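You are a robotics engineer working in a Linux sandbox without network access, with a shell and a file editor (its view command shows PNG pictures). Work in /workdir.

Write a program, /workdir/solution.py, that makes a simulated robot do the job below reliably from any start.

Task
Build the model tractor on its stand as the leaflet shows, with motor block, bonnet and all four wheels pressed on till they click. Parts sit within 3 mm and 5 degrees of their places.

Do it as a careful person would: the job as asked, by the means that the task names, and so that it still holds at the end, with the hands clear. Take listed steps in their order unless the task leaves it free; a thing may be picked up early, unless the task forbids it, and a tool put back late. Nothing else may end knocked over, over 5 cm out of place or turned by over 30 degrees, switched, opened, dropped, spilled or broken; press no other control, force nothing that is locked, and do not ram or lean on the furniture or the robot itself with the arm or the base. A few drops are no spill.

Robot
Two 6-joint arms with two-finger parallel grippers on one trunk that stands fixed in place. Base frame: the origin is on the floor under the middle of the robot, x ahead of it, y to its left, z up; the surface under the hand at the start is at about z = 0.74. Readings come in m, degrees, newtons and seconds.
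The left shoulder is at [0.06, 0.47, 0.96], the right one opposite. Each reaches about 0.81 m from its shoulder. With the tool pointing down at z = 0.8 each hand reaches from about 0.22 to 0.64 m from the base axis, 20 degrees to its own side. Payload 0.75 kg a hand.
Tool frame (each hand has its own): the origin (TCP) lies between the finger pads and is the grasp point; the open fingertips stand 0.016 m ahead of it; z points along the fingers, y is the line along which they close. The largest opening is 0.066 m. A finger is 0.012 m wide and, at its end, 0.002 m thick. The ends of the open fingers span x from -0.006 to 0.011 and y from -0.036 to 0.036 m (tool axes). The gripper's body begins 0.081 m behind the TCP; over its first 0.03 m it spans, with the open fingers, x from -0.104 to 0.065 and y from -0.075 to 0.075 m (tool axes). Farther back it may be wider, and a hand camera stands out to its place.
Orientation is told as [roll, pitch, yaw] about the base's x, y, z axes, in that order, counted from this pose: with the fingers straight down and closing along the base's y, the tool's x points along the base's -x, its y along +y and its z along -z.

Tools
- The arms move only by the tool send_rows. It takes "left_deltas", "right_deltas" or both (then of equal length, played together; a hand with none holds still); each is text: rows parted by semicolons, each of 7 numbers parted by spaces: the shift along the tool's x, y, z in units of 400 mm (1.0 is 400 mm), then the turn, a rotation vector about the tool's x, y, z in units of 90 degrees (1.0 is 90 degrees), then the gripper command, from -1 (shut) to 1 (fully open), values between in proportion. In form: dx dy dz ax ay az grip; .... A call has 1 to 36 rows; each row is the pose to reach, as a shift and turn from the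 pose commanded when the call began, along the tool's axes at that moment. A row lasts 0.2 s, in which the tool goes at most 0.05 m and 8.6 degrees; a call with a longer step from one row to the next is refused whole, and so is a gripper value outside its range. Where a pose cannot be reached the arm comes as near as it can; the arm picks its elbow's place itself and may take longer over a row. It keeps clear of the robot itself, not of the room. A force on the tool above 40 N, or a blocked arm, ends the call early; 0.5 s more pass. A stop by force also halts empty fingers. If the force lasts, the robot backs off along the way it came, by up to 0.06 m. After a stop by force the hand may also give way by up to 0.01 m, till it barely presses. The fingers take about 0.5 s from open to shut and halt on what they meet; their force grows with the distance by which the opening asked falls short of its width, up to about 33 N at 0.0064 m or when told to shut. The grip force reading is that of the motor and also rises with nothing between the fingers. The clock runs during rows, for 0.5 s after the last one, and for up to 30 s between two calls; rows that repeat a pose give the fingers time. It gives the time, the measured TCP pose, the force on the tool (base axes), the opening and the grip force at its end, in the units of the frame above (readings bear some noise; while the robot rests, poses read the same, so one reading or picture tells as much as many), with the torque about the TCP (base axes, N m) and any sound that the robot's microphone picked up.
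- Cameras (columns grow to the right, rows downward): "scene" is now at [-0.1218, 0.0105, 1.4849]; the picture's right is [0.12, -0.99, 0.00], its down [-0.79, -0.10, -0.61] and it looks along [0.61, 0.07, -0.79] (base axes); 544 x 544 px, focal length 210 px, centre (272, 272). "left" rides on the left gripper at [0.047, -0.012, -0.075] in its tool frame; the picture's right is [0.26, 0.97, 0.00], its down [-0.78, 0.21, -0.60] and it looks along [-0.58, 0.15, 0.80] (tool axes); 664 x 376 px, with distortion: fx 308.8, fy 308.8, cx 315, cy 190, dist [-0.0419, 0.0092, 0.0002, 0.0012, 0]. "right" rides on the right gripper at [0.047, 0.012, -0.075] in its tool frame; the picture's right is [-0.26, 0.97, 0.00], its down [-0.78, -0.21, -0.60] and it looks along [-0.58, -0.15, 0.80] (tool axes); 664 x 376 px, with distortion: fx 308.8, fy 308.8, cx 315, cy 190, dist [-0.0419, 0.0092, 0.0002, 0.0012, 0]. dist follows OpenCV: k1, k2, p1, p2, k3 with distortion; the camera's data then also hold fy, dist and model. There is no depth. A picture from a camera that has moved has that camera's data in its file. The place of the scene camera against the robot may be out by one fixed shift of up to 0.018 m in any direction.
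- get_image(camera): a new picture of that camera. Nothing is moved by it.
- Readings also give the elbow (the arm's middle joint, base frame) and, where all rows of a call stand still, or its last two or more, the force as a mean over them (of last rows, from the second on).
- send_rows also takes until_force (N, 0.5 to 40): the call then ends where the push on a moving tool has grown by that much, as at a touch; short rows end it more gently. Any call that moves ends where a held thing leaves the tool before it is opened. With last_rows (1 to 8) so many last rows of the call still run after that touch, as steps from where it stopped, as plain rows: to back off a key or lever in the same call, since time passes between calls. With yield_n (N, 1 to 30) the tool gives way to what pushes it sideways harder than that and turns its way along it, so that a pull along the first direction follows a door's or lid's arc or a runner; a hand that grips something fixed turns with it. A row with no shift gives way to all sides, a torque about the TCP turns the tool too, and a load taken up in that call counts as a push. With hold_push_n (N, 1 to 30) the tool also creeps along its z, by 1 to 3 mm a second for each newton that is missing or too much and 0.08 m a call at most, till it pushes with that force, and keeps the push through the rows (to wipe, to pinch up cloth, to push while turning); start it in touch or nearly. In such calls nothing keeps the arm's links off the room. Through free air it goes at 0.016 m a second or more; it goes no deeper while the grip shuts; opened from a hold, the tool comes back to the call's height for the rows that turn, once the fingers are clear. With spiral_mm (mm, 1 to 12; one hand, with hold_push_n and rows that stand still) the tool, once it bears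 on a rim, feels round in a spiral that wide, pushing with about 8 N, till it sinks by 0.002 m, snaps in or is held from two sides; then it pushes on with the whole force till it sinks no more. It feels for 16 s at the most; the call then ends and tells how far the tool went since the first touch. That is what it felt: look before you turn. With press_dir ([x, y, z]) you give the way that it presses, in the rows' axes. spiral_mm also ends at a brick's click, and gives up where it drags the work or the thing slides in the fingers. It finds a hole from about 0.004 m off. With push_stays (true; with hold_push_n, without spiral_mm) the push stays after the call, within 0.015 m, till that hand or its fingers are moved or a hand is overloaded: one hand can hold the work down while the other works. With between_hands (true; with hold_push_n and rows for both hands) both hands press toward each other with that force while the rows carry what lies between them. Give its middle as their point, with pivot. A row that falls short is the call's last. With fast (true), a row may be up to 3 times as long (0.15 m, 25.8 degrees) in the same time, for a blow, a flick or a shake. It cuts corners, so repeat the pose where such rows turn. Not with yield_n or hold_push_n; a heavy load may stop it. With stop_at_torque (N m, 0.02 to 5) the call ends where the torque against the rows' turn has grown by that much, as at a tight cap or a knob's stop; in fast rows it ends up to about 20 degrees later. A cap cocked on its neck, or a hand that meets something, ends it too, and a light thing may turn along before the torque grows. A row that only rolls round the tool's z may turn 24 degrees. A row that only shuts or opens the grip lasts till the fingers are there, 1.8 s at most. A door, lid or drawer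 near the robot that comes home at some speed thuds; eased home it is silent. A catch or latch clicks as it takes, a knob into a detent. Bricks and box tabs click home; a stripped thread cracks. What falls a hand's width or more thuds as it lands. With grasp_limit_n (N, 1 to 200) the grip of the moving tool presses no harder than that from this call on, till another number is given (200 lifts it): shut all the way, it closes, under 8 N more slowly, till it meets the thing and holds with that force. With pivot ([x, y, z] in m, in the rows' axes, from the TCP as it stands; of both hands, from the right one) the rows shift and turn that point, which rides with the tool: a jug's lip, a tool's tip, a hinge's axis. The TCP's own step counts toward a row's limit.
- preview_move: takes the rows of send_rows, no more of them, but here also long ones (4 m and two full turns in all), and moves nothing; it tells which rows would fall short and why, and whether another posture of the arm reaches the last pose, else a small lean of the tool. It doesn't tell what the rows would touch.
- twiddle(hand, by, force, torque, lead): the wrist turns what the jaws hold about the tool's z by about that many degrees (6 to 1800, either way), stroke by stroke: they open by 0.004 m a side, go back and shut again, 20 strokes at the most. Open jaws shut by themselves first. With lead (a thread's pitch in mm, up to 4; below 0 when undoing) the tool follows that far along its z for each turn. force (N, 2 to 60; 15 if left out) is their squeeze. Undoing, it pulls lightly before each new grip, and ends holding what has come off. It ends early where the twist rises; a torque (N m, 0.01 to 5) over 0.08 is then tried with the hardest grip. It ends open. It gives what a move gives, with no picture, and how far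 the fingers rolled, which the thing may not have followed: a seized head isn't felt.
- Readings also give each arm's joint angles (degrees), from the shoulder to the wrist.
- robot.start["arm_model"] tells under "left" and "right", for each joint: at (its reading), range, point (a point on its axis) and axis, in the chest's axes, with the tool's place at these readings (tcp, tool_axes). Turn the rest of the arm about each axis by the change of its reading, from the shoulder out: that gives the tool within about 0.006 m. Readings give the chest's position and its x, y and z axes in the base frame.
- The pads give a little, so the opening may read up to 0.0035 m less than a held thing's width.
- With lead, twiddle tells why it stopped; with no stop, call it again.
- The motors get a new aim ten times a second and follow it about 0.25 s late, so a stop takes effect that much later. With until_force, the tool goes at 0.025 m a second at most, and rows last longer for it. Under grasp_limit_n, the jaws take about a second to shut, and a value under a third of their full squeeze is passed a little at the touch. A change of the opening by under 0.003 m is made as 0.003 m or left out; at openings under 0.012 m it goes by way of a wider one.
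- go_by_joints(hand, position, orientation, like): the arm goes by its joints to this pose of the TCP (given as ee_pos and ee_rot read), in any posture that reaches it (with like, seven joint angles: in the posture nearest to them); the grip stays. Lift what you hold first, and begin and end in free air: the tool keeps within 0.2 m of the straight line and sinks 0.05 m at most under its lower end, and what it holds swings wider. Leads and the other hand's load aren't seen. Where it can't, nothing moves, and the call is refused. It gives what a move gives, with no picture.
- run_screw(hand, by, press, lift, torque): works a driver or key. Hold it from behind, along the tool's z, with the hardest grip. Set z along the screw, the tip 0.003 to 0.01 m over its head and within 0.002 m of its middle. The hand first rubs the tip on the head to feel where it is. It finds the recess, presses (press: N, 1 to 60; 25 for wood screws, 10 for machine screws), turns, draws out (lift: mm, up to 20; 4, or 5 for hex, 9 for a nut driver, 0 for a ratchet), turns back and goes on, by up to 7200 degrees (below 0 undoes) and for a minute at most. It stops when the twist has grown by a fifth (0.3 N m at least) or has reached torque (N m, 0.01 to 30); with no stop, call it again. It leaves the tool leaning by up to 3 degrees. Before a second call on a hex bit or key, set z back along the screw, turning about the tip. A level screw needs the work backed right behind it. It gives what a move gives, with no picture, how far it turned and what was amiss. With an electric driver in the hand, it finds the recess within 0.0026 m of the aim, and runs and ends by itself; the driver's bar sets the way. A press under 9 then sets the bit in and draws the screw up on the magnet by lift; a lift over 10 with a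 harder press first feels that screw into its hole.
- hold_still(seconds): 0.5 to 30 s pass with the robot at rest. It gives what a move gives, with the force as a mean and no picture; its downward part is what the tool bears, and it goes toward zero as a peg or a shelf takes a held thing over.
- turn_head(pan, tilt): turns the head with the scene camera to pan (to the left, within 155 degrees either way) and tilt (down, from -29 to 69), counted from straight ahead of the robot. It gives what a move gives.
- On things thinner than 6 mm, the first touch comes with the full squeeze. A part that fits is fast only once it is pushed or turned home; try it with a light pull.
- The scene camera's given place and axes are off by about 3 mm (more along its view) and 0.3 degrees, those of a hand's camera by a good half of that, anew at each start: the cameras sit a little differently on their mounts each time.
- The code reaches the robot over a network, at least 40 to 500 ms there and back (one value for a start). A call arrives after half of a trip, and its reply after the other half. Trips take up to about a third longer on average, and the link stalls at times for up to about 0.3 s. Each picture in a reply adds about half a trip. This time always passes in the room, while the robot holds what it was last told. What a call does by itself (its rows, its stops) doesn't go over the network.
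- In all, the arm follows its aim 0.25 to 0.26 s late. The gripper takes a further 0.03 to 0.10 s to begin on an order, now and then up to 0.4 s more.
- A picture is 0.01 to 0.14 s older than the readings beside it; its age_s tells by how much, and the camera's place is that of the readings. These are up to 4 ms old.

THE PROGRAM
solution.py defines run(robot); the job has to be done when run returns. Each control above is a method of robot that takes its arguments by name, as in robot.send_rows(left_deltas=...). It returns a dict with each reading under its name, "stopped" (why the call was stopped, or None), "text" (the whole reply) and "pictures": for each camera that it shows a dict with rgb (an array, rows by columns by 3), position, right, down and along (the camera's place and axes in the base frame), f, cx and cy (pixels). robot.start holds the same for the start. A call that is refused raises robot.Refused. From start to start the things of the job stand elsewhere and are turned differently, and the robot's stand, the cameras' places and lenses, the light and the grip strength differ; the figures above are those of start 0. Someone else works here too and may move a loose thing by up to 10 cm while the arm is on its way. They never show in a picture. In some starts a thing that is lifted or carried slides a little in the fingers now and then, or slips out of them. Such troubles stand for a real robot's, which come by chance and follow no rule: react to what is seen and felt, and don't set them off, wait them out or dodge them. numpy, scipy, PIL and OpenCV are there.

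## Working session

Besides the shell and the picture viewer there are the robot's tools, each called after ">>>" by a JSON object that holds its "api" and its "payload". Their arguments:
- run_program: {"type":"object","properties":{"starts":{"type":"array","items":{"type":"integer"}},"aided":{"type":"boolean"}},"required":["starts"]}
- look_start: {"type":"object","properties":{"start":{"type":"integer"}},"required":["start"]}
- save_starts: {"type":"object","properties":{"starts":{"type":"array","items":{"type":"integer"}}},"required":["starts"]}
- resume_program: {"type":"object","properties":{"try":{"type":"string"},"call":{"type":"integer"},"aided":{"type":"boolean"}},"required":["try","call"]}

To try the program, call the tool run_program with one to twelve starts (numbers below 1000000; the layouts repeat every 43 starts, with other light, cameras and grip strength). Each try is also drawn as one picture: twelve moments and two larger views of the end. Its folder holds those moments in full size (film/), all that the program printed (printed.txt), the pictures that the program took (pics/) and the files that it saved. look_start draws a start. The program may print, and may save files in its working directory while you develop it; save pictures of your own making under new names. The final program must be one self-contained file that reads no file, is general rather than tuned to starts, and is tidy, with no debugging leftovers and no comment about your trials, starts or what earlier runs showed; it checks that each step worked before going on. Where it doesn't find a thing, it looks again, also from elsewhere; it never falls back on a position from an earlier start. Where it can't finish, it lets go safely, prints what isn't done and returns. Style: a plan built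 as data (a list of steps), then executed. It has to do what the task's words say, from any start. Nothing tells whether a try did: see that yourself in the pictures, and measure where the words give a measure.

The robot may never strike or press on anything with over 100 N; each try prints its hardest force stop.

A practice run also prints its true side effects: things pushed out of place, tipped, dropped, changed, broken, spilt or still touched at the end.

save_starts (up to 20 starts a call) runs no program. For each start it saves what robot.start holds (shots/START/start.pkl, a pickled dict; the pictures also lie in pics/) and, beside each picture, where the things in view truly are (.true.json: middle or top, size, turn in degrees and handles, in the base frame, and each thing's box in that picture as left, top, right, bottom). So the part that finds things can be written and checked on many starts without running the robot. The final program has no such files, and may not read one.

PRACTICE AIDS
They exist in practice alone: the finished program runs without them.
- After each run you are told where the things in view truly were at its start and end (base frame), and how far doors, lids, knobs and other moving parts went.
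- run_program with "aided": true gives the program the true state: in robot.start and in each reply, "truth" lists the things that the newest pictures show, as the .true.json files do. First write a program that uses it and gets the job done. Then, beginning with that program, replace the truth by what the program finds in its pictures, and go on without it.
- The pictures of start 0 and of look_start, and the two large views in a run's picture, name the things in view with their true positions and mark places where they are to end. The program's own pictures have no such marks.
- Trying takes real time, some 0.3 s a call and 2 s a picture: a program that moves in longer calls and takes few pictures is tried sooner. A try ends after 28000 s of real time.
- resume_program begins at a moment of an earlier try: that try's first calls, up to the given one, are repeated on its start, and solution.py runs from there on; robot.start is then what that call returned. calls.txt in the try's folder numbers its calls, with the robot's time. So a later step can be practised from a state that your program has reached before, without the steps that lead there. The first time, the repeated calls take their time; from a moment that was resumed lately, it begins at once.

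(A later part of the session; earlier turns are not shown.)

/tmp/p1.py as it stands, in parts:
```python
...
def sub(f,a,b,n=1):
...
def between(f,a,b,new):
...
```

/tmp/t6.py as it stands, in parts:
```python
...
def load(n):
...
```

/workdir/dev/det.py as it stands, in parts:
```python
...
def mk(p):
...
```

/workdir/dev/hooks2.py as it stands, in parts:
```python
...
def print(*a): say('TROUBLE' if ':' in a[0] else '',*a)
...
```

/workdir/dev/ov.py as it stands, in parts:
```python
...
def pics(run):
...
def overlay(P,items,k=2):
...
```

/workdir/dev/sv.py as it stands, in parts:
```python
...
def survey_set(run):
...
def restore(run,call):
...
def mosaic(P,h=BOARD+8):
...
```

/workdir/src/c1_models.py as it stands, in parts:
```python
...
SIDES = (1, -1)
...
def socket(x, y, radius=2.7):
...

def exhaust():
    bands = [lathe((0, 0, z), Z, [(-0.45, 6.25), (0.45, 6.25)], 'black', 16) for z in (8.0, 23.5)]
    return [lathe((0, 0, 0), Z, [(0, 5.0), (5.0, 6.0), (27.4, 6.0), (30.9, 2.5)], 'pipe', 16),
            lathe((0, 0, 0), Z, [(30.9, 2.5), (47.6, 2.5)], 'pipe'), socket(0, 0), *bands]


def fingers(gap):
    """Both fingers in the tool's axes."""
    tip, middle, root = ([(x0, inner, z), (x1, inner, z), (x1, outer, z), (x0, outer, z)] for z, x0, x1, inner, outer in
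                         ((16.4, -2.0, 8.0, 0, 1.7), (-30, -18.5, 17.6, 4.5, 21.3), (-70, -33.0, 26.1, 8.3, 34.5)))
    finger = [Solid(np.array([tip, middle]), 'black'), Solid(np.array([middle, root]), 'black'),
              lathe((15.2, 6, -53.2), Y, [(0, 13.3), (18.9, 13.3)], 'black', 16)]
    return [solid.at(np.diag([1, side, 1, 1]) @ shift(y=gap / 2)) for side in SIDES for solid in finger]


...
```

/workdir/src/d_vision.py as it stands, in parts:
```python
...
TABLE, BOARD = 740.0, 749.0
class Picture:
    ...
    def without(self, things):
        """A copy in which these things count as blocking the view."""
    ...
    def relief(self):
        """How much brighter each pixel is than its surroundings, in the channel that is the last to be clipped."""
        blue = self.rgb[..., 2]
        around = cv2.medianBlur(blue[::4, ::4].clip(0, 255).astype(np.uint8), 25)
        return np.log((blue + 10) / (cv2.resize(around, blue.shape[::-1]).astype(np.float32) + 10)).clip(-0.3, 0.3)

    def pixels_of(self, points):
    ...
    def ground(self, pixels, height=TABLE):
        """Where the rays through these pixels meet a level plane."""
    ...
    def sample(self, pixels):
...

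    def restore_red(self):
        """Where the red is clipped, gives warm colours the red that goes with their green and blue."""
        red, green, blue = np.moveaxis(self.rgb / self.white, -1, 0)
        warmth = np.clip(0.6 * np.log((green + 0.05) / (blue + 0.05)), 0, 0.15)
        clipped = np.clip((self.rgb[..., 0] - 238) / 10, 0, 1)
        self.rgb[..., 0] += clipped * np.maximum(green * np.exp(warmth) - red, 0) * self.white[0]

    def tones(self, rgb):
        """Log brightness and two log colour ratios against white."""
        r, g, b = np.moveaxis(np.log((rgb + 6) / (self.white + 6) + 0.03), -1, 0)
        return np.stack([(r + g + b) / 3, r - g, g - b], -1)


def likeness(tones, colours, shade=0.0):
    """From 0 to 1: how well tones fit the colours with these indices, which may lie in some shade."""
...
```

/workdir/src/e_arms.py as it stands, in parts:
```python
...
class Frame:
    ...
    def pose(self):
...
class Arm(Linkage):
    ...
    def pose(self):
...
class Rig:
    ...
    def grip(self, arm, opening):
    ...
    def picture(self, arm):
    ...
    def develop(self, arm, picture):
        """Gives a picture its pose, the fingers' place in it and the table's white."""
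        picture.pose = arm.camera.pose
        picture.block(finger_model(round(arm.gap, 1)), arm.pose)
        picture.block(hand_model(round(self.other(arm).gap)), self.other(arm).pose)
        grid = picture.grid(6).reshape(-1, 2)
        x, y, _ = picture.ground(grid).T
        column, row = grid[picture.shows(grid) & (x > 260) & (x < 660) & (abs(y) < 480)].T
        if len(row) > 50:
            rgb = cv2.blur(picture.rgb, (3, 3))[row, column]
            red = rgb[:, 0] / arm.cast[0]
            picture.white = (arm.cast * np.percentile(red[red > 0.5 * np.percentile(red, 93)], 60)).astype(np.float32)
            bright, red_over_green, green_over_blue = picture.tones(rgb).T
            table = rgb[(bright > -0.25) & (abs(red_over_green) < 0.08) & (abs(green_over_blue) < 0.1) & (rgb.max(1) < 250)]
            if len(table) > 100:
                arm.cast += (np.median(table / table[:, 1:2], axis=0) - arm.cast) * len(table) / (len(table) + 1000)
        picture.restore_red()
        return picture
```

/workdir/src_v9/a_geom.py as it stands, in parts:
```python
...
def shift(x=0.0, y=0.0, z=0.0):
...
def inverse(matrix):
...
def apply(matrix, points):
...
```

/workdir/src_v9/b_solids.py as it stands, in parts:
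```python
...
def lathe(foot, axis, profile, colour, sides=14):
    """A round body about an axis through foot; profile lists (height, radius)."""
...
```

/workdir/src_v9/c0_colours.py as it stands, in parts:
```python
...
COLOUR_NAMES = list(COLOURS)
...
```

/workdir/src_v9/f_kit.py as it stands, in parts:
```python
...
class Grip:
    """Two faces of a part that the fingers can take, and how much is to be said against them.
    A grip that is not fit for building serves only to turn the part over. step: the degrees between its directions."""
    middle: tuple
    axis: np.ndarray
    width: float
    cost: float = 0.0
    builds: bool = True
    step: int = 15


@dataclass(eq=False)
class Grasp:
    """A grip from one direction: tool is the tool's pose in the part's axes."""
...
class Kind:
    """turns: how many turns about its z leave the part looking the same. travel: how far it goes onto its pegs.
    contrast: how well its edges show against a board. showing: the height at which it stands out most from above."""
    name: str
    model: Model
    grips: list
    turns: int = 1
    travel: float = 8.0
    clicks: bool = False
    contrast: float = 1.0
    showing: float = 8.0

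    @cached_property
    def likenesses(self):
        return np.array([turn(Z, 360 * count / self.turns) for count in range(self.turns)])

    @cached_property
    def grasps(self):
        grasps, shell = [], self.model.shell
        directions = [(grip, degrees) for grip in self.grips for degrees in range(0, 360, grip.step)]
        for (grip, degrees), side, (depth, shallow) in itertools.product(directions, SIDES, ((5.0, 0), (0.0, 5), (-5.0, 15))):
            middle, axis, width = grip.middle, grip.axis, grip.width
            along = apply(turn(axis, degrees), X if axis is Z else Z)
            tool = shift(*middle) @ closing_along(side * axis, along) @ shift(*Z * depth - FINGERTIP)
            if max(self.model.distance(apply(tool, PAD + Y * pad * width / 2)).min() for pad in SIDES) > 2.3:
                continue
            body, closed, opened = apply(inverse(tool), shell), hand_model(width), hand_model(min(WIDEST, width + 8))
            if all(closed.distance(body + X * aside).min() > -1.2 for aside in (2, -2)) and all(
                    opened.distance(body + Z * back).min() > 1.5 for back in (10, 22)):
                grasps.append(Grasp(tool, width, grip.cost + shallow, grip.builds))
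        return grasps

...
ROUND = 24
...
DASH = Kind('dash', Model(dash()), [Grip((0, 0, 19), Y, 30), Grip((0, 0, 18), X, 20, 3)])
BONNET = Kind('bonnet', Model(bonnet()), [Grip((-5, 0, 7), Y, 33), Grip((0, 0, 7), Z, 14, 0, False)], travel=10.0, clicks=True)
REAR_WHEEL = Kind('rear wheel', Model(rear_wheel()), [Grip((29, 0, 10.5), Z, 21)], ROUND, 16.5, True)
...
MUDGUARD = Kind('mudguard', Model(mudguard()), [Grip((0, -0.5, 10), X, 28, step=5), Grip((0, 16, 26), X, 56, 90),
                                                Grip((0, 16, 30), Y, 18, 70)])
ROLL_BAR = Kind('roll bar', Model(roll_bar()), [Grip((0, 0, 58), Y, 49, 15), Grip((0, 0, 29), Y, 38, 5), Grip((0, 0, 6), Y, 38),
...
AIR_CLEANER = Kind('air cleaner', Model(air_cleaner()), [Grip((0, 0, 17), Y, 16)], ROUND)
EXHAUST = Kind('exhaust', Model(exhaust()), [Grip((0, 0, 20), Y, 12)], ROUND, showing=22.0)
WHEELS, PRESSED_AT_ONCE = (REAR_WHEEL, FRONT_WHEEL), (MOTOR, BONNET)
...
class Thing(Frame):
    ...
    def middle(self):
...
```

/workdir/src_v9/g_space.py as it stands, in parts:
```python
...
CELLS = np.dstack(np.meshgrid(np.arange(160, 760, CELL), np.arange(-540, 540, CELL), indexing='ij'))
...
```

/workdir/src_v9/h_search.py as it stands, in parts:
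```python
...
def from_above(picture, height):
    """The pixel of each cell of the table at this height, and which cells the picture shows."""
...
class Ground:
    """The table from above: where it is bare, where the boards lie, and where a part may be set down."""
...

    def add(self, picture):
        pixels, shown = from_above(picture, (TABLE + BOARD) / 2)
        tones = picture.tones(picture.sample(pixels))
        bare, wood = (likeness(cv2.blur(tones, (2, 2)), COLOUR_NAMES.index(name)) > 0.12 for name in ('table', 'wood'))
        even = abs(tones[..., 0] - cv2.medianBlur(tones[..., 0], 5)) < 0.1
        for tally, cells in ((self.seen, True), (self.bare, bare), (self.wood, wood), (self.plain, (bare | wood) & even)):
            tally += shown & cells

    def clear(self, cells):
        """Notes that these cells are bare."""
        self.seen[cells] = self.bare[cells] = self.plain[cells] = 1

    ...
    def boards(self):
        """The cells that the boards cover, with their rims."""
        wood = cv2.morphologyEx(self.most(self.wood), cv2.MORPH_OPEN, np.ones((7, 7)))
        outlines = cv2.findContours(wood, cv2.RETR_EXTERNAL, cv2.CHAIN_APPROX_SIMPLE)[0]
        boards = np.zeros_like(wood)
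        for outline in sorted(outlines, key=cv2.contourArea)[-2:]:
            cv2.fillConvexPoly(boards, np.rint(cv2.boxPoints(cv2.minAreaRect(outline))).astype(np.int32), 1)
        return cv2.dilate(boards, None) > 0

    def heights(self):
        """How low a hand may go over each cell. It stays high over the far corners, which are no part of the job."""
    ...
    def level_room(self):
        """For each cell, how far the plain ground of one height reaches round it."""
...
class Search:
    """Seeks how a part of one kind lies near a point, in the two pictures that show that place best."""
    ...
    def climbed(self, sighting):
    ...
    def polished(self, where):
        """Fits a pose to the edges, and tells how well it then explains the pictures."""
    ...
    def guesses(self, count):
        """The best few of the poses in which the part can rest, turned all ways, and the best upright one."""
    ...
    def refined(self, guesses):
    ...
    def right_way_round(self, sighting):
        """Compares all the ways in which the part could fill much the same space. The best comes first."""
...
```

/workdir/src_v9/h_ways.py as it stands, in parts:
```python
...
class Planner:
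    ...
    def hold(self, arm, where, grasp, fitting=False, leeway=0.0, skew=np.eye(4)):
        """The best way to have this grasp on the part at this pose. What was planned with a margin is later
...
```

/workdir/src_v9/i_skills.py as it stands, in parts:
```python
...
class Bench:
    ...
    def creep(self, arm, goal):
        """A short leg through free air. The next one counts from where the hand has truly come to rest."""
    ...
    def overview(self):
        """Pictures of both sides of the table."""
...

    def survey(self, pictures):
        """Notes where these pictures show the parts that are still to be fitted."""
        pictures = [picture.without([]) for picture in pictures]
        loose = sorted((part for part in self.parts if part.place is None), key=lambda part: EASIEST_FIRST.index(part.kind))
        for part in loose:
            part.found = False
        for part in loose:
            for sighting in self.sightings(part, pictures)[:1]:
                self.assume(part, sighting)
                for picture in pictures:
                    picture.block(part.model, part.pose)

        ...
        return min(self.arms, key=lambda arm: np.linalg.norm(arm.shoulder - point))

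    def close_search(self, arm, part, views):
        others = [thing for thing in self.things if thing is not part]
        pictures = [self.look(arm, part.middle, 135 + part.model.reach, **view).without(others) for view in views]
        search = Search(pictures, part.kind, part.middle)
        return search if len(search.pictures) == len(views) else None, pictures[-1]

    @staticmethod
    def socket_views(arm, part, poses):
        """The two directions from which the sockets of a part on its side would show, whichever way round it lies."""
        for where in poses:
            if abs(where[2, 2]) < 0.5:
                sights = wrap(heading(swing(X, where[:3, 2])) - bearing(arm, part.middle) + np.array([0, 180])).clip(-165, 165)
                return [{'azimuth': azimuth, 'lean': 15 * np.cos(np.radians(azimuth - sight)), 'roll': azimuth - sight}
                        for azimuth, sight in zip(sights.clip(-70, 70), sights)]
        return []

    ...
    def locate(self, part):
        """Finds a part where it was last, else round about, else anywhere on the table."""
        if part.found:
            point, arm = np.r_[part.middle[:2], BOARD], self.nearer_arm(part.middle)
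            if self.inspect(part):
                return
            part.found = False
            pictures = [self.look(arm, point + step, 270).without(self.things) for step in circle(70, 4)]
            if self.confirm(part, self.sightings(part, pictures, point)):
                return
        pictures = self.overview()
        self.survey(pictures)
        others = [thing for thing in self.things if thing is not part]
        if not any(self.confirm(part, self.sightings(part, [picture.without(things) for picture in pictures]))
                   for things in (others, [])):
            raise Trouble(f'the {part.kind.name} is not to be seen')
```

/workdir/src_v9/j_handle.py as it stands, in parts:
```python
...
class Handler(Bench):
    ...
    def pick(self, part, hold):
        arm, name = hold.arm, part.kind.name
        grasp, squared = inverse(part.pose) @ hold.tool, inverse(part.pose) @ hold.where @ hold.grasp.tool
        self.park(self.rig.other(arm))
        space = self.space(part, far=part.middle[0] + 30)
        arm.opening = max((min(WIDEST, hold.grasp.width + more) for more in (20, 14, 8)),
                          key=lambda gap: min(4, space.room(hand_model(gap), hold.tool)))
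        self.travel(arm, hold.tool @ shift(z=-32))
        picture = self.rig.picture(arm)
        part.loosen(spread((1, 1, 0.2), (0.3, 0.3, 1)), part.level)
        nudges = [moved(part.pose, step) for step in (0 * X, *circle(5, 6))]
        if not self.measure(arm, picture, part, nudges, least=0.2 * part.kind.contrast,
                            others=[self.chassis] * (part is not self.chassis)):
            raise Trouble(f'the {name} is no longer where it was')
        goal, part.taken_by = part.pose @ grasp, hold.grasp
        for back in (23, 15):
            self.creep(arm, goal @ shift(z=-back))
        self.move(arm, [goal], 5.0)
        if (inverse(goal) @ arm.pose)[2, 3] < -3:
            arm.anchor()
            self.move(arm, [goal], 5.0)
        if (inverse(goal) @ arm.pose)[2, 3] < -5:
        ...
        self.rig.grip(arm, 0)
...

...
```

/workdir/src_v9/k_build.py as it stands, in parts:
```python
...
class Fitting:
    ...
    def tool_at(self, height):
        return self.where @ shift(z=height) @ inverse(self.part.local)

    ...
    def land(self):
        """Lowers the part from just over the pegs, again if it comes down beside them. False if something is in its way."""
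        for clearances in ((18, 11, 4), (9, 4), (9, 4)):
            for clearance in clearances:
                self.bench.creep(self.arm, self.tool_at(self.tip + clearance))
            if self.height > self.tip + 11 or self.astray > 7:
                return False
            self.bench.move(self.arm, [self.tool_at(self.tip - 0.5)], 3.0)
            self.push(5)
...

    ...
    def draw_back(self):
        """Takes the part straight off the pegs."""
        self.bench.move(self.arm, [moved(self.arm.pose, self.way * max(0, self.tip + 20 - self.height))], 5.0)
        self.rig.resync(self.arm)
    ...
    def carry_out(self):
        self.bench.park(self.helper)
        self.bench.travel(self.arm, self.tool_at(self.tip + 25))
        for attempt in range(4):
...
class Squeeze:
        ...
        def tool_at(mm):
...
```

View /workdir/v/m.png

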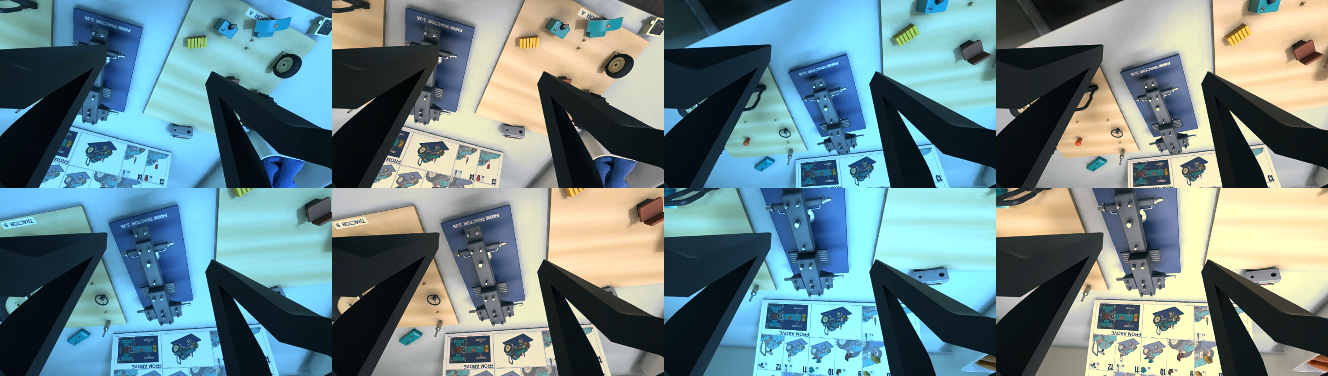

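```bash
cd /workdir && export OMP_NUM_THREADS=1 OPENBLAS_NUM_THREADS=1 && cat > /tmp/e2.py <<'E'
exec(open('/tmp/p1.py').read())
between('d_vision.py','    def restore_red(self):','    def tones(self','''    def restore_clipped(self):
        """Where red or blue is clipped, gives it the value that goes with the other two in the table and the boards."""
        red, green, blue = np.moveaxis(self.rgb / self.white + 0.05, -1, 0)
        ratios = {0: np.clip(0.6 * np.log(green / blue), 0, 0.15), 2: -np.clip(1.6 * np.log(red / green), 0, 0.3)}
        for channel, ratio in ratios.items():
            missing = (green - 0.05) * np.exp(ratio) * self.white[channel] - self.rgb[..., channel]
            self.rgb[..., channel] += np.clip((self.rgb[..., channel] - 238) / 10, 0, 1) * missing.clip(0)

''')
sub('e_arms.py','picture.restore_red()','picture.restore_clipped()')
sub('d_vision.py','''        blue = self.rgb[..., 2]
        around = cv2.medianBlur(blue[::4, ::4].clip(0, 255).astype(np.uint8), 25)
        return np.log((blue + 10) / (cv2.resize(around, blue.shape[::-1]).astype(np.float32) + 10)).clip(-0.3, 0.3)''','''        shades = self.rgb[..., np.argmin(self.white * (1.25, 1, 0.85))]
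        around = cv2.medianBlur(shades[::4, ::4].clip(0, 255).astype(np.uint8), 25)
        return np.log((shades + 10) / (cv2.resize(around, shades.shape[::-1]).astype(np.float32) + 10)).clip(-0.3, 0.3)''')
E
python3 /tmp/e2.py; sed -i 's/restore_red/restore_clipped/' dev/*.py; python3 - <<'E'
import json,glob
t=json.load(open(glob.glob('/workdir/shots/200/pics/*scene*.true.json')[0]))
for x in (t if isinstance(t,list) else t['things']): print({k:v for k,v in x.items() if k not in('box',)})
E
```

```text
{'name': 'tractor chassis on its stand', 'centre': [0.418, 0.035, 0.784], 'size': [0.124, 0.21, 0.088], 'yaw': -90.0, 'tilt': 0, 'foot_top_z': [0.74, 0.828]}
{'name': 'radiator grille', 'centre': [0.49, 0.187, 0.764], 'size': [0.043, 0.016, 0.03], 'yaw': -61.0, 'tilt': 0, 'foot_top_z': [0.749, 0.779]}
{'name': 'dash and fuel tank', 'centre': [0.377, 0.217, 0.771], 'size': [0.03, 0.023, 0.044], 'yaw': 153.0, 'tilt': 0, 'foot_top_z': [0.749, 0.793]}
{'name': 'steering wheel', 'centre': [0.405, -0.113, 0.757], 'size': [0.032, 0.032, 0.017], 'yaw': -27.0, 'tilt': 0, 'foot_top_z': [0.749, 0.766]}
{'name': 'exhaust stack', 'centre': [0.537, -0.177, 0.773], 'size': [0.012, 0.012, 0.048], 'yaw': 138.0, 'tilt': 0, 'foot_top_z': [0.749, 0.797]}
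{'name': 'air cleaner', 'centre': [0.447, -0.276, 0.76], 'size': [0.016, 0.016, 0.022], 'yaw': 71.0, 'tilt': 0, 'foot_top_z': [0.749, 0.771]}
{'name': 'brown tractor seat', 'centre': [0.399, 0.3, 0.766], 'size': [0.03, 0.028, 0.035], 'yaw': -169.0, 'tilt': 0, 'foot_top_z': [0.749, 0.784]}
{'name': 'roll bar', 'centre': [0.304, -0.135, 0.789], 'size': [0.05, 0.01, 0.08], 'yaw': -91.0, 'tilt': 0, 'foot_top_z': [0.749, 0.829]}
{'name': 'front ballast', 'centre': [0.416, 0.159, 0.758], 'size': [0.034, 0.018, 0.018], 'yaw': 161.0, 'tilt': 0, 'foot_top_z': [0.749, 0.767]}
{'name': 'mudguard', 'centre': [0.291, 0.269, 0.766], 'size': [0.032, 0.056, 0.034], 'yaw': -131.0, 'tilt': 0, 'foot_top_z': [0.749, 0.783]}
{'name': 'mudguard', 'centre': [0.333, -0.234, 0.766], 'size': [0.032, 0.056, 0.034], 'yaw': 164.0, 'tilt': 0, 'foot_top_z': [0.749, 0.783]}
{'name': 'grey motor block', 'centre': [0.539, 0.295, 0.763], 'size': [0.028, 0.058, 0.038], 'yaw': -12.0, 'tilt': 90, 'foot_top_z': [0.749, 0.777]}
{'name': 'teal bonnet', 'centre': [0.526, -0.225, 0.76], 'size': [0.033, 0.081, 0.022], 'yaw': -93.0, 'tilt': 0, 'foot_top_z': [0.749, 0.771]}
{'name': 'rear tractor wheel', 'centre': [0.423, 0.362, 0.791], 'size': [0.083, 0.083, 0.022], 'yaw': 5.0, 'tilt': 90, 'foot_top_z': [0.749, 0.832]}
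{'name': 'front tractor wheel', 'centre': [0.319, 0.35, 0.773], 'size': [0.047, 0.047, 0.014], 'yaw': 5.0, 'tilt': 90, 'foot_top_z': [0.749, 0.796]}
{'name': 'rear tractor wheel', 'centre': [0.413, -0.315, 0.791], 'size': [0.083, 0.083, 0.022], 'yaw': 4.0, 'tilt': 90, 'foot_top_z': [0.749, 0.832]}
```

```bash
cd /workdir && export OMP_NUM_THREADS=1 OPENBLAS_NUM_THREADS=1 && cat > /tmp/e3.py <<'E'
exec(open('/tmp/p1.py').read())
sub('d_vision.py','(1.25, 1, 0.85)','(1.16, 1, 0.79)')
sub('d_vision.py','in the channel that is the last to be clipped."""','in the channel in which the boards are darkest."""')
between('h_search.py','    def add(self, picture):','    def clear(self','''    def add(self, picture):
        pixels, shown = from_above(picture, BOARD)
        tones = picture.tones(picture.sample(pixels))
        bare, wood, pale_grain = (likeness(cv2.blur(tones, (2, 2)) + warmer, COLOUR_NAMES.index(name)) > 0.12
                                  for name, warmer in (('table', 0), ('wood', 0), ('wood', np.array([0, 0.07, 0.11]))))
        plain = (bare | wood | pale_grain) & (abs(tones[..., 0] - cv2.medianBlur(tones[..., 0], 5)) < 0.1)
        for tally, cells in ((self.seen, True), (self.bare, bare), (self.wood, wood), (self.plain, plain)):
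            tally += shown & cells

''')
sub('h_search.py','return cv2.dilate(boards, None) > 0','return boards > 0')
E
python3 /tmp/e3.py; cat > /tmp/t7.py <<'E'
exec(open('/workdir/dev/sv.py').read())
ims=[]
for run in ARGS:
    P,truth,g0,ch=survey_set(run)
    b=restore(run,min(int(f.split('ck_')[1][:-4]) for f in glob.glob(D+f'runs/{run}/ck_*')))
    g=Ground()
    for q in P: g.add(q.without([p for p in b.parts if p.found]))
    for p in b.parts:
        if p.found and not p.on_edge: g.clear(np.linalg.norm(CELLS-p.middle[:2],axis=2)<p.model.reach)
    im=cv2.resize(mosaic(P,BOARD)[...,::-1],None,fx=3,fy=3,interpolation=cv2.INTER_CUBIC)
    for c in cv2.findContours(cv2.resize(g.boards.astype(np.uint8),None,fx=3,fy=3,interpolation=cv2.INTER_NEAREST),cv2.RETR_EXTERNAL,cv2.CHAIN_APPROX_SIMPLE)[0]: cv2.drawContours(im,[c],-1,(0,0,255),1)
    im2=cv2.resize(cv2.applyColorMap((g.level_room()*4).clip(0,255).astype(np.uint8),cv2.COLORMAP_JET),None,fx=3,fy=3,interpolation=cv2.INTER_NEAREST)
    ims.append(np.hstack([im[::-1,::-1][:,60:-60],cv2.resize(im2[::-1,::-1][:,60:-60],None,fx=.6,fy=1)])[40:-60]); print(run,g0.front,g.front,b.ground.front)
cv2.imwrite(D+'v/m.png',np.vstack(ims))
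E
python3 /tmp/t7.py 019_start86 019_start106 019_start98
```

```text
019_start86 208.0 208.0 208.0
019_start106 253.0 253.0 253.0
019_start98 253.0 253.0 253.0
```

View /workdir/v/m.png

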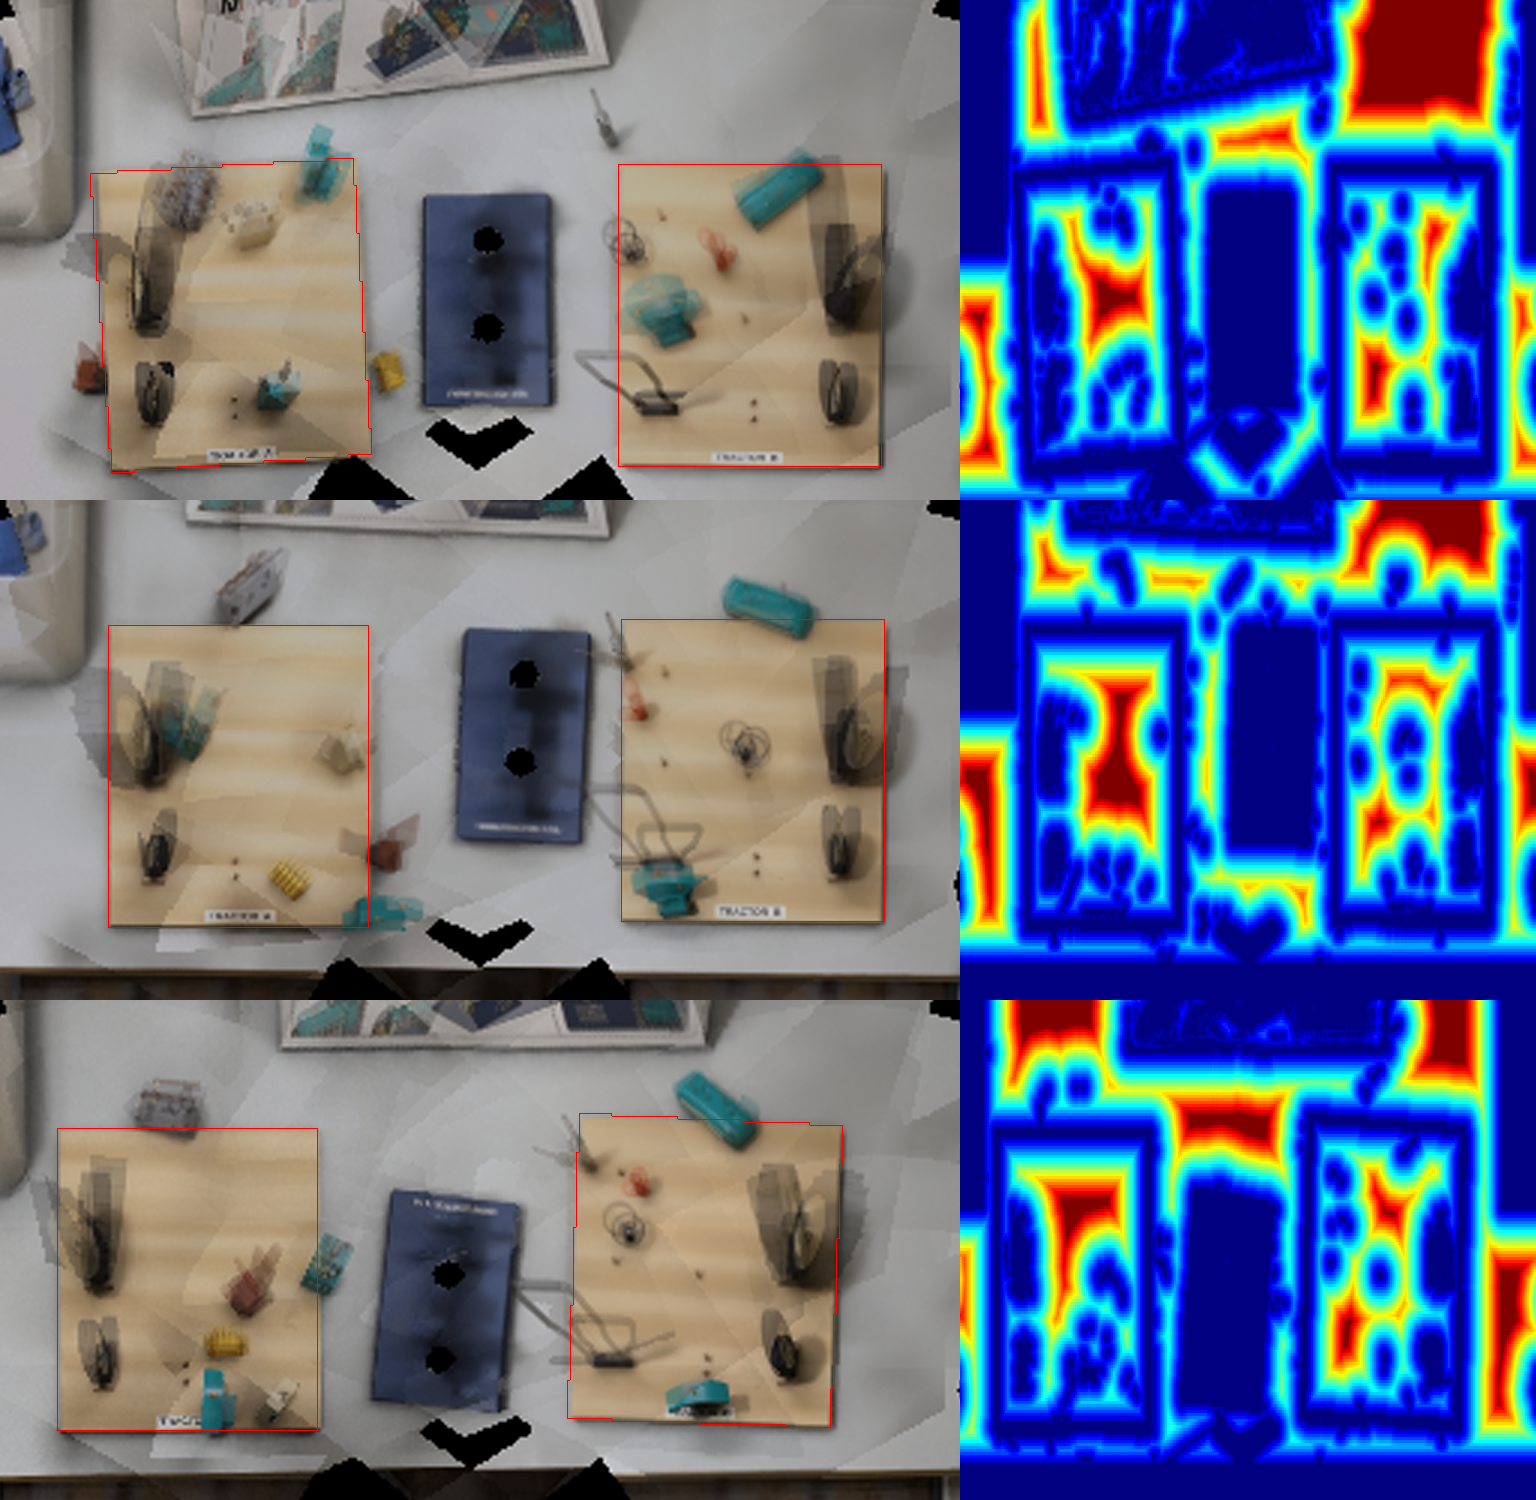

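```bash
cd /workdir && export OMP_NUM_THREADS=1 OPENBLAS_NUM_THREADS=1 && cat > /tmp/e4.py <<'E'
exec(open('/tmp/p1.py').read())
between('k_build.py','        pictures = self.overview()\n        for picture in pictures:','    @staticmethod\n    def beyond_plate','''        pictures = self.overview()
        self.map_ground(pictures)
        self.survey(pictures)
        self.map_ground(pictures)

''')
sub('i_skills.py','''    def survey(self, pictures):''','''    def map_ground(self, pictures):
        """Maps the table as it would be without the parts that are known to lie on it. Wheels stand in cradles, which stay."""
        loose = [thing for thing in self.things if thing is not self.chassis and not thing.on_edge]
        self.ground = ground = Ground()
        for picture in pictures:
            ground.add(picture.without(loose))
        for part in loose:
            ground.clear((np.linalg.norm(CELLS - part.middle[:2], axis=2) < part.model.reach) & (ground.seen == 0))
        self.floor, self.far = ground.heights(), ground.front + 385

    def survey(self, pictures):''')
# grips
between('f_kit.py','    """Two faces of a part','@dataclass(eq=False)\nclass Grasp','''    """Two faces of a part that the fingers can take, and how much is to be said against them and against a shallow hold.
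    A grip that is not fit for building serves only to turn the part over. step: the degrees between its directions."""
    middle: tuple
    axis: np.ndarray
    width: float
    cost: float = 0.0
    builds: bool = True
    step: int = 15
    shallow: float = 15.0


''')
sub('f_kit.py','''        for (grip, degrees), side, (depth, shallow) in itertools.product(directions, SIDES, ((5.0, 0), (0.0, 5), (-5.0, 15))):''','''        for (grip, degrees), side, depth in itertools.product(directions, SIDES, (5, 0, -5)):''')
sub('f_kit.py','Grasp(tool, width, grip.cost + shallow, grip.builds)','Grasp(tool, width, grip.cost + {5: 0, 0: 5, -5: grip.shallow}[depth], grip.builds)')
sub('f_kit.py',"[Grip((-5, 0, 7), Y, 33), Grip((0, 0, 7), Z, 14, 0, False)], travel=10.0, clicks=True)","[Grip((-5, 0, 3), Y, 33, shallow=80), Grip((0, 0, 7), Z, 14, 0, False)],\n              travel=10.0, clicks=True)")
sub('f_kit.py',"[Grip((0, 0, 20), Y, 12)], ROUND","[Grip((0, 0, 12), Y, 12), Grip((0, 0, 20), Y, 12, 12)], ROUND")
sub('j_handle.py','[2, 3] < -3:','[2, 3] < -1.5:')
# mudguard approach
sub('f_kit.py','''the height at which it stands out most from above."""''','''the height at which it stands out most from above.
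    hover: how far over the pegs its way down begins. swerve: how far that way bends along its y, round a neighbour."""''')
sub('f_kit.py','''    showing: float = 8.0
''','''    showing: float = 8.0
    hover: float = 25.0
    swerve: float = 0.0
''')
sub('f_kit.py',"Grip((0, 16, 30), Y, 18, 70)])","Grip((0, 16, 30), Y, 18, 70)], hover=32.0, swerve=3.5)")
sub('k_build.py','''        return self.where @ shift(z=height) @ inverse(self.part.local)''','''        return self.where @ shift(0, np.interp(height, (10, 30), (0, self.part.kind.swerve)), height) @ inverse(self.part.local)''')
sub('k_build.py','''        for clearances in ((18, 11, 4), (9, 4), (9, 4)):
            for clearance in clearances:
                self.bench.creep(self.arm, self.tool_at(self.tip + clearance))
            if self.height > self.tip + 11 or self.astray > 7:
                return False
''','''        for clearances in (np.arange(self.part.kind.hover - 7, 3, -7), (9, 4), (9, 4)):
            for clearance in clearances:
                self.bench.creep(self.arm, self.tool_at(self.tip + clearance))
                if self.height > self.tip + clearance + 7:
                    return False
            if self.astray > 7:
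                return False
''')
sub('k_build.py','self.tool_at(self.tip + 25)','self.tool_at(self.tip + self.part.kind.hover)')
sub('k_build.py','max(0, self.tip + 20 - self.height)','max(0, self.tip + self.part.kind.hover - 5 - self.height)')
between('c1_models.py','def exhaust():','def fingers','''def exhaust():
    return [lathe((0, 0, 0), Z, [(0, 5.0), (5.0, 6.0), (27.4, 6.0), (30.9, 2.5)], 'pipe', 16),
            lathe((0, 0, 0), Z, [(30.9, 2.5), (47.6, 2.5)], 'pipe'), socket(0, 0)]


''')
E
python3 /tmp/e4.py; python3 dev/build.py; (timeout 560 python3 dev/ex.py exhaust 0 > /tmp/n0.txt 2>&1 &  timeout 560 python3 dev/ex.py exhaust 1 > /tmp/n1.txt 2>&1; wait); cat /tmp/n0.txt /tmp/n1.txt | sort > /tmp/new.txt; sort /tmp/old.txt | paste -d'|' /tmp/new.txt - | cut -c1-170
```

```text
built 2788 lines
F 7/53 649 355/0.18=64|F 7/53 649 154/0.28=42
F 7/53 655 420/0.22=92|F 7/53 655 299/0.19=58
F 7/53 675 394/0.19=77|F 7/53 675 223/0.19=42
F 7/54 886 316/0.15=48|F 7/54 886 319/0.15=49
F 7/54 898 473/0.23=110|F 7/54 898 419/0.21=88
F 7/54 902 267/0.16=44|F 7/54 902 256/0.17=43
F 7/54 906 76/0.18=14|F 7/54 906 6/0.09=1
F 7/60 770 857/0.34=292|F 7/60 770 900/0.32=285
F 7/60 832 89/0.27=24|F 7/60 832 145/0.34=50
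F 7/64 824 617/0.19=117|F 7/64 824 567/0.21=121
F 7/64 836 552/0.29=160|F 7/64 836 520/0.34=179
F 7/64 850 643/0.26=165|F 7/64 850 648/0.34=222
F 7/64 894 389/0.32=124|F 7/64 894 518/0.25=132
F 7/73 951 621/0.17=106|F 7/73 951 462/0.18=84
F 9/112 1011 503/0.19=98|F 9/112 1011 496/0.20=99
F 9/112 1015 229/0.15=34|F 9/112 1015 257/0.19=50
F 9/112 1019 775/0.26=204|F 9/112 1019 683/0.33=227
F 9/112 1057 218/0.17=37|F 9/112 1057 204/0.17=35
F 9/112 1062 462/0.16=76|F 9/112 1062 483/0.16=78
F 9/112 1110 413/0.15=64|F 9/112 1110 405/0.14=56
F 9/112 846 368/0.19=69|F 9/112 846 387/0.17=67
F 9/112 851 445/0.20=89|F 9/112 851 439/0.21=90
F 9/112 890 689/0.20=136|F 9/112 890 661/0.20=132
F 9/112 899 562/0.25=138|F 9/112 899 518/0.25=129
F 9/112 904 588/0.25=146|F 9/112 904 570/0.24=139
F 9/112 909 514/0.25=127|F 9/112 909 489/0.25=120
F 9/112 913 1064/0.36=378|F 9/112 913 1089/0.33=363
F 9/112 942 364/0.12=42|F 9/112 942 369/0.12=46
F 9/112 980 591/0.22=131|F 9/112 980 590/0.22=132
F 9/112 985 507/0.28=142|F 9/112 985 374/0.23=88
F 9/112 989 842/0.37=312|F 9/112 989 738/0.26=189
F 9/94 1062 189/0.15=28|F 9/94 1062 313/0.20=61
F 9/94 1084 527/0.24=124|F 9/94 1084 648/0.30=196
F 9/94 775 779/0.23=183|F 9/94 775 817/0.25=207
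F 9/94 791 482/0.23=113|F 9/94 791 452/0.22=101
F 9/94 795 482/0.24=117|F 9/94 795 546/0.27=146
F 9/94 831 869/0.21=182|F 9/94 831 887/0.21=188
F 9/94 835 953/0.25=238|F 9/94 835 985/0.28=281
F 9/94 848 734/0.16=117|F 9/94 848 788/0.18=143
F 9/94 852 554/0.22=120|F 9/94 852 517/0.23=118
F 9/94 889 345/0.19=66|F 9/94 889 326/0.19=61
F 9/94 898 447/0.18=82|F 9/94 898 433/0.16=69
F 9/94 903 692/0.26=178|F 9/94 903 707/0.27=188
F 9/94 907 734/0.25=183|F 9/94 907 690/0.24=164
T 6/19 316 1339/0.56=752 second 0.12 [-4. -3. -0.] tilt 1/0|T 6/19 316 1424/0.58=823 second 0.09 [-4. -3. -1.] tilt 1/0
T 6/5 369 990/0.45=449 second 0.34 [-4. -3. -1.] tilt 1/0|T 6/5 369 1064/0.48=510 second 0.30 [-4. -3. -1.] tilt 1/0
T 7/54 942 1301/0.56=730 second 0.10 [-2.  1. -1.] tilt 1/0|T 7/54 942 1373/0.58=790 second 0.15 [-2.  1. -1.] tilt 1/0
T 7/56 818 1127/0.46=522 second 0.18 [-0.  3. -1.] tilt 0/0|T 7/56 818 1166/0.48=560 second 0.23 [-0.  3. -1.] tilt 1/0
T 7/58 1093 1328/0.54=712 second 0.19 [-3.  4. -1.] tilt 0/0|T 7/58 1093 1419/0.57=803 second 0.21 [-4.  4. -1.] tilt 1/0
T 7/61 743 991/0.45=444 second 0.20 [ 2.  4. -1.] tilt 0/0|T 7/61 743 1061/0.47=501 second 0.24 [ 2.  4. -1.] tilt 1/0
T 7/61 829 949/0.41=391 second 0.20 [ 1.  3. -0.] tilt 0/0|T 7/61 829 1004/0.44=440 second 0.19 [ 1.  3. -0.] tilt 1/0
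T 7/67 733 944/0.41=385 second 0.22 [-4.  0. -1.] tilt 1/0|T 7/67 733 1005/0.43=428 second 0.20 [-4.  0. -1.] tilt 0/0
T 7/73 963 1461/0.58=851 second 0.13 [-0. -2.  0.] tilt 0/0|T 7/73 963 1542/0.59=914 second 0.10 [-1. -2. -0.] tilt 0/0
T 9/100 937 956/0.43=408 second 0.20 [ 5.  3. -2.] tilt 1/0|T 9/100 937 1003/0.43=431 second 0.18 [ 5.  3. -2.] tilt 1/0
T 9/112 779 1113/0.51=569 second 0.21 [3. 0. 1.] tilt 1/0|T 9/112 779 1182/0.54=633 second 0.14 [2. 0. 1.] tilt 1/0
T 9/119 757 1241/0.54=666 second 0.25 [-1.  5. -0.] tilt 1/0|T 9/119 757 1356/0.57=777 second 0.10 [-1.  6. -0.] tilt 1/0
T 9/121 751 1087/0.45=492 second 0.25 [-0.  2. -1.] tilt 1/0|T 9/121 751 1142/0.48=554 second 0.15 [-0.  2. -2.] tilt 1/0
T 9/123 790 1371/0.52=716 second 0.25 [ 1.  2. -1.] tilt 0/0|T 9/123 790 1440/0.55=795 second 0.24 [ 1.  2. -1.] tilt 1/0
T 9/94 1071 611/0.22=135 second 0.76 [-42.  15. -20.] tilt 128/90|T 9/94 1071 877/0.29=253 second 0.33 [-2.  4.  3.] tilt 85/90
T 9/94 787 618/0.21=132 second 0.76 [-42.  15. -20.] tilt 126/90|T 9/94 787 1005/0.42=420 second 0.19 [ 4.  3. -1.] tilt 90/90
T 9/94 843 561/0.30=170 second 0.62 [-1.  6.  3.] tilt 85/90|T 9/94 843 549/0.30=162 second 0.62 [-0.  6.  3.] tilt 83/90
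T 9/94 951 1097/0.46=508 second 0.19 [ 3.  3. -1.] tilt 90/90|T 9/94 951 574/0.30=175 second 0.59 [-2.  5.  3.] tilt 85/90
```

```bash
cd /workdir && export OMP_NUM_THREADS=1 OPENBLAS_NUM_THREADS=1 && python3 - <<'E'
exec(open('/tmp/p1.py').read())
s=open('src_v9/c1_models.py').read(); i=s.index('def exhaust():'); j=s.index('def fingers'); print(s[i:j])
between('c1_models.py','def exhaust():','def fingers',s[i:j])
E
cat > /tmp/t8.py <<'E'
exec(open('/workdir/dev/sv.py').read())
L=pics('019_start94'); kind=EXHAUST; ims=[]
print([(l[2,:3].round(2).tolist(),round(t)) for l,t in kind.rests],kind.model.reach)
for call in (787,843,951,1071):
    ps=[p for p in L if p['call']<=call][-2:]; P=[mk(p) for p in ps]
    tr=[t for p in ps for t in p['truth'] if t['name']=='exhaust stack'][0]; at=np.array(tr['centre'])*1000
    s=Search(P,kind,at); g=s.guesses(5)
    print(call,at,tr['yaw'],tr['tilt']); 
    for x in g:
        c=s.climbed(x); p=s.polished(c.pose); q=s.polished(x.pose)
        print('  ',*['%.0f/%.2f %s z%s'%(y.score,y.support,(apply(y.pose,kind.model.middle)-at).round(),y.pose[:3,2].round(1)) for y in (x,c,p,q)])
    w=s.right_way_round(s.refined(g))[0]
    row=[]
    for q in P:
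        u,v=q.pixels_of(at).astype(int); k=4
        for items in([],[(kind.model,inverse(q.pose)@w.pose,(255,0,255))]):
            im=overlay(q,items,k); im=cv2.copyMakeBorder(im,300,300,300,300,0)
            row.append(im[v*k+300-170:v*k+300+170,u*k+300-190:u*k+300+190])
    ims.append(np.hstack(row))
cv2.imwrite(D+'v/m.png',np.vstack(ims))
E
python3 /tmp/t8.py
```

```text
def exhaust():
    return [lathe((0, 0, 0), Z, [(0, 6.1), (27.4, 6.1), (30.9, 2.5)], 'pipe', 16),
            lathe((0, 0, 0), Z, [(30.9, 2.5), (47.6, 2.5)], 'pipe'), socket(0, 0)]



[([0.0, 0.0, 1.0], 19), ([0.2, 0.98, 0.0], 13), ([-0.0, 0.0, -1.0], 5)] 24.511447160623018
787 [ 674. -119.  746.] 90.0 90
   1022/0.00 [-3. -5. -0.] z[ 1. -0.  0.] 1072/0.00 [-1. -5. -1.] z[ 1. -0.  0.] 786/0.27 [ 2. -4. -2.] z[1.  0.  0.1] 1000/0.41 [-4. -3.  1.] z[ 1. -0.  0.]
   898/0.00 [46. -0.  8.] z[-0.8  0.7  0. ] 964/0.00 [-9. -9. 20.] z[-0.7  0.6 -0.4] -114/0.15 [-5. -6. 14.] z[-0.6  0.6 -0.6] 330/0.18 [44.  1.  5.] z[-0.9  0.5  0.1]
   700/0.00 [-6. -4. -4.] z[-1.  0.  0.] 968/0.00 [-11. -10.  21.] z[-0.8  0.5 -0.5] -159/0.14 [-8. -9. 17.] z[-0.7  0.5 -0.5] 326/0.23 [-6. -3. -5.] z[-1.   0.1 -0.2]
   679/0.00 [39. 24.  5.] z[-0.2 -1.   0. ] 769/0.00 [45. 28.  2.] z[-0.2 -1.  -0.1] 522/0.28 [45. 31.  2.] z[-0.1 -1.  -0.1] 495/0.25 [39. 26.  5.] z[-0.1 -1.  -0.1]
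   666/0.00 [39. 24.  5.] z[-0.2  1.   0. ] 809/0.00 [ 69.  24. -10.] z[-0.5  0.9  0. ] 391/0.23 [63. 22. -7.] z[-0.4  0.9  0.1] 523/0.25 [46. 25.  1.] z[-0.2  1.  -0. ]
   9/0.00 [-6. -6. 10.] z[0. 0. 1.] 631/0.00 [-3. -7. 18.] z[ 0.4 -0.4  0.8] -148/0.13 [-1. -7. 15.] z[ 0.4 -0.3  0.9] -91/0.12 [-5. -4.  9.] z[ 0. -0.  1.]
843 [ 674. -119.  746.] 90.0 90
   1275/0.00 [-0. -6. -2.] z[ 1. -0.  0.] 1317/0.00 [-0. -6. -2.] z[ 1. -0.  0.] 577/0.31 [ 2. -6. -3.] z[1.  0.  0.1] 781/0.35 [ 1. -6. -5.] z[ 1. -0. -0.]
   839/0.00 [-4. -9. -2.] z[-0.9 -0.3  0. ] 961/0.00 [-4. -8. -5.] z[-1.  -0.1  0. ] 420/0.23 [-2. -6. -5.] z[-1.  -0.2 -0. ] 405/0.24 [-3. -8. -3.] z[-1.  -0.2  0. ]
   701/0.00 [-5. -2. 20.] z[-0.9  0.4  0. ] 1022/0.00 [-7. -5. 18.] z[-0.7  0.2 -0.6] -97/0.15 [-4. -5. 17.] z[-0.7  0.3 -0.7] -127/0.12 [ 1. -3. 16.] z[-0.9  0.3 -0.1]
   492/0.00 [-16.  -8.  20.] z[ 0.  0. -1.] 1081/0.00 [-5. -4. 19.] z[-0.3  0.3 -0.9] -164/0.14 [-3. -4. 18.] z[-0.4  0.3 -0.9] -156/0.08 [-15.  -7.  19.] z[-0.  -0.1 -1. ]
   408/0.00 [59. 12. -6.] z[-0.5  0.9  0. ] 702/0.00 [42. 22.  3.] z[-0.5  0.8  0.3] 459/0.26 [48. 19.  1.] z[-0.4  0.9  0.1] 388/0.24 [55. 12. -3.] z[-0.5  0.9  0.1]
   -17/0.00 [-6. -2. 19.] z[0. 0. 1.] 968/0.00 [-5. -3. 18.] z[ 0.2 -0.6  0.8] -195/0.11 [-4. -6. 20.] z[ 0.4 -0.6  0.7] -74/0.11 [-7. -1. 19.] z[0.1 0.1 1. ]
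951 [ 674. -119.  746.] 90.0 90
   1250/0.00 [ 1. -5. -1.] z[ 1. -0.  0.] 1283/0.00 [-0. -6. -2.] z[ 1. -0. -0.] 567/0.30 [ 0. -6. -3.] z[1.  0.  0.1] 574/0.31 [ 2. -5. -3.] z[1.  0.  0.1]
   822/0.00 [-3. -9. -2.] z[-0.9 -0.3  0. ] 802/0.00 [-1.  7.  9.] z[-0.9 -0.3  0.4] -74/0.18 [7. 3. 6.] z[-0.9 -0.3  0.3] 402/0.24 [-4. -8. -2.] z[-1.  -0.3  0.1]
   662/0.00 [-7. -1. 21.] z[-0.9  0.4  0. ] 975/0.00 [-7. -4. 19.] z[-0.7  0.2 -0.6] -89/0.14 [-3. -5. 18.] z[-0.6  0.3 -0.7] -147/0.12 [-2. -2. 17.] z[-0.9  0.3 -0.1]
   479/0.00 [-16.  -8.  20.] z[ 0.  0. -1.] 1048/0.00 [-4. -4. 18.] z[-0.4  0.4 -0.8] -59/0.16 [ 1. -3. 13.] z[-0.5  0.3 -0.8] -143/0.08 [-18.  -6.  24.] z[ 0.1 -0.1 -1. ]
   372/0.00 [-21.  11.  20.] z[-0.2  1.   0. ] 847/0.00 [-6. -0. 20.] z[-0.5  0.6 -0.6] -111/0.14 [ 1. -3. 16.] z[-0.6  0.5 -0.7] -262/0.04 [-22.  15.  21.] z[-0.2  1.   0.1]
   -7/0.00 [-8. -2. 20.] z[0. 0. 1.] 947/0.00 [-4. -4. 19.] z[ 0.2 -0.5  0.8] -202/0.11 [-3. -6. 21.] z[ 0.5 -0.5  0.7] -78/0.13 [-8. -1. 19.] z[0. 0. 1.]
1071 [ 674. -119.  746.] 90.0 90
   1111/0.00 [ 4. -5. -2.] z[ 1. -0.  0.] 1190/0.00 [ 1. -5. -2.] z[ 1. -0. -0.] 568/0.27 [ 2. -4. -3.] z[1.  0.  0.1] 859/0.29 [ 2. -4. -3.] z[1.  0.  0.1]
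   918/0.00 [45. -1.  8.] z[-0.8  0.7  0. ] 977/0.00 [-10.  -9.  22.] z[-0.7  0.6 -0.4] -200/0.09 [-8. -7. 19.] z[-0.7  0.6 -0.5] 398/0.21 [46.  3.  4.] z[-0.8  0.5  0.1]
   797/0.00 [-7. -9. -3.] z[-0.9 -0.3  0. ] 877/0.00 [-7. -9. -2.] z[-0.9 -0.3  0.2] 271/0.21 [-10.  -9.  -1.] z[-0.9 -0.3  0.1] 470/0.28 [-2. -6. -3.] z[-1.  -0.3  0.1]
   723/0.00 [41. 23.  5.] z[-0.2  1.   0. ] 832/0.00 [48. 25.  0.] z[-0.1  1.  -0. ] 628/0.25 [50. 24. -1.] z[-0.   1.  -0.1] 593/0.26 [43. 22.  3.] z[-0.2  1.  -0. ]
   707/0.00 [41. 23.  5.] z[-0.2 -1.   0. ] 840/0.00 [16. 28. 18.] z[-0.1 -1.  -0.1] 400/0.22 [23. 28. 14.] z[ 0.1 -1.  -0.2] 504/0.24 [41. 25.  4.] z[-0.2 -1.  -0.1]
   49/0.00 [-6. -5. 10.] z[0. 0. 1.] 879/0.00 [-3. -7. 16.] z[ 0.2 -0.7  0.7] -224/0.11 [-6. -9. 19.] z[ 0.3 -0.7  0.6] -6/0.18 [-7. -3. 12.] z[-0.1  0.   1. ]
```

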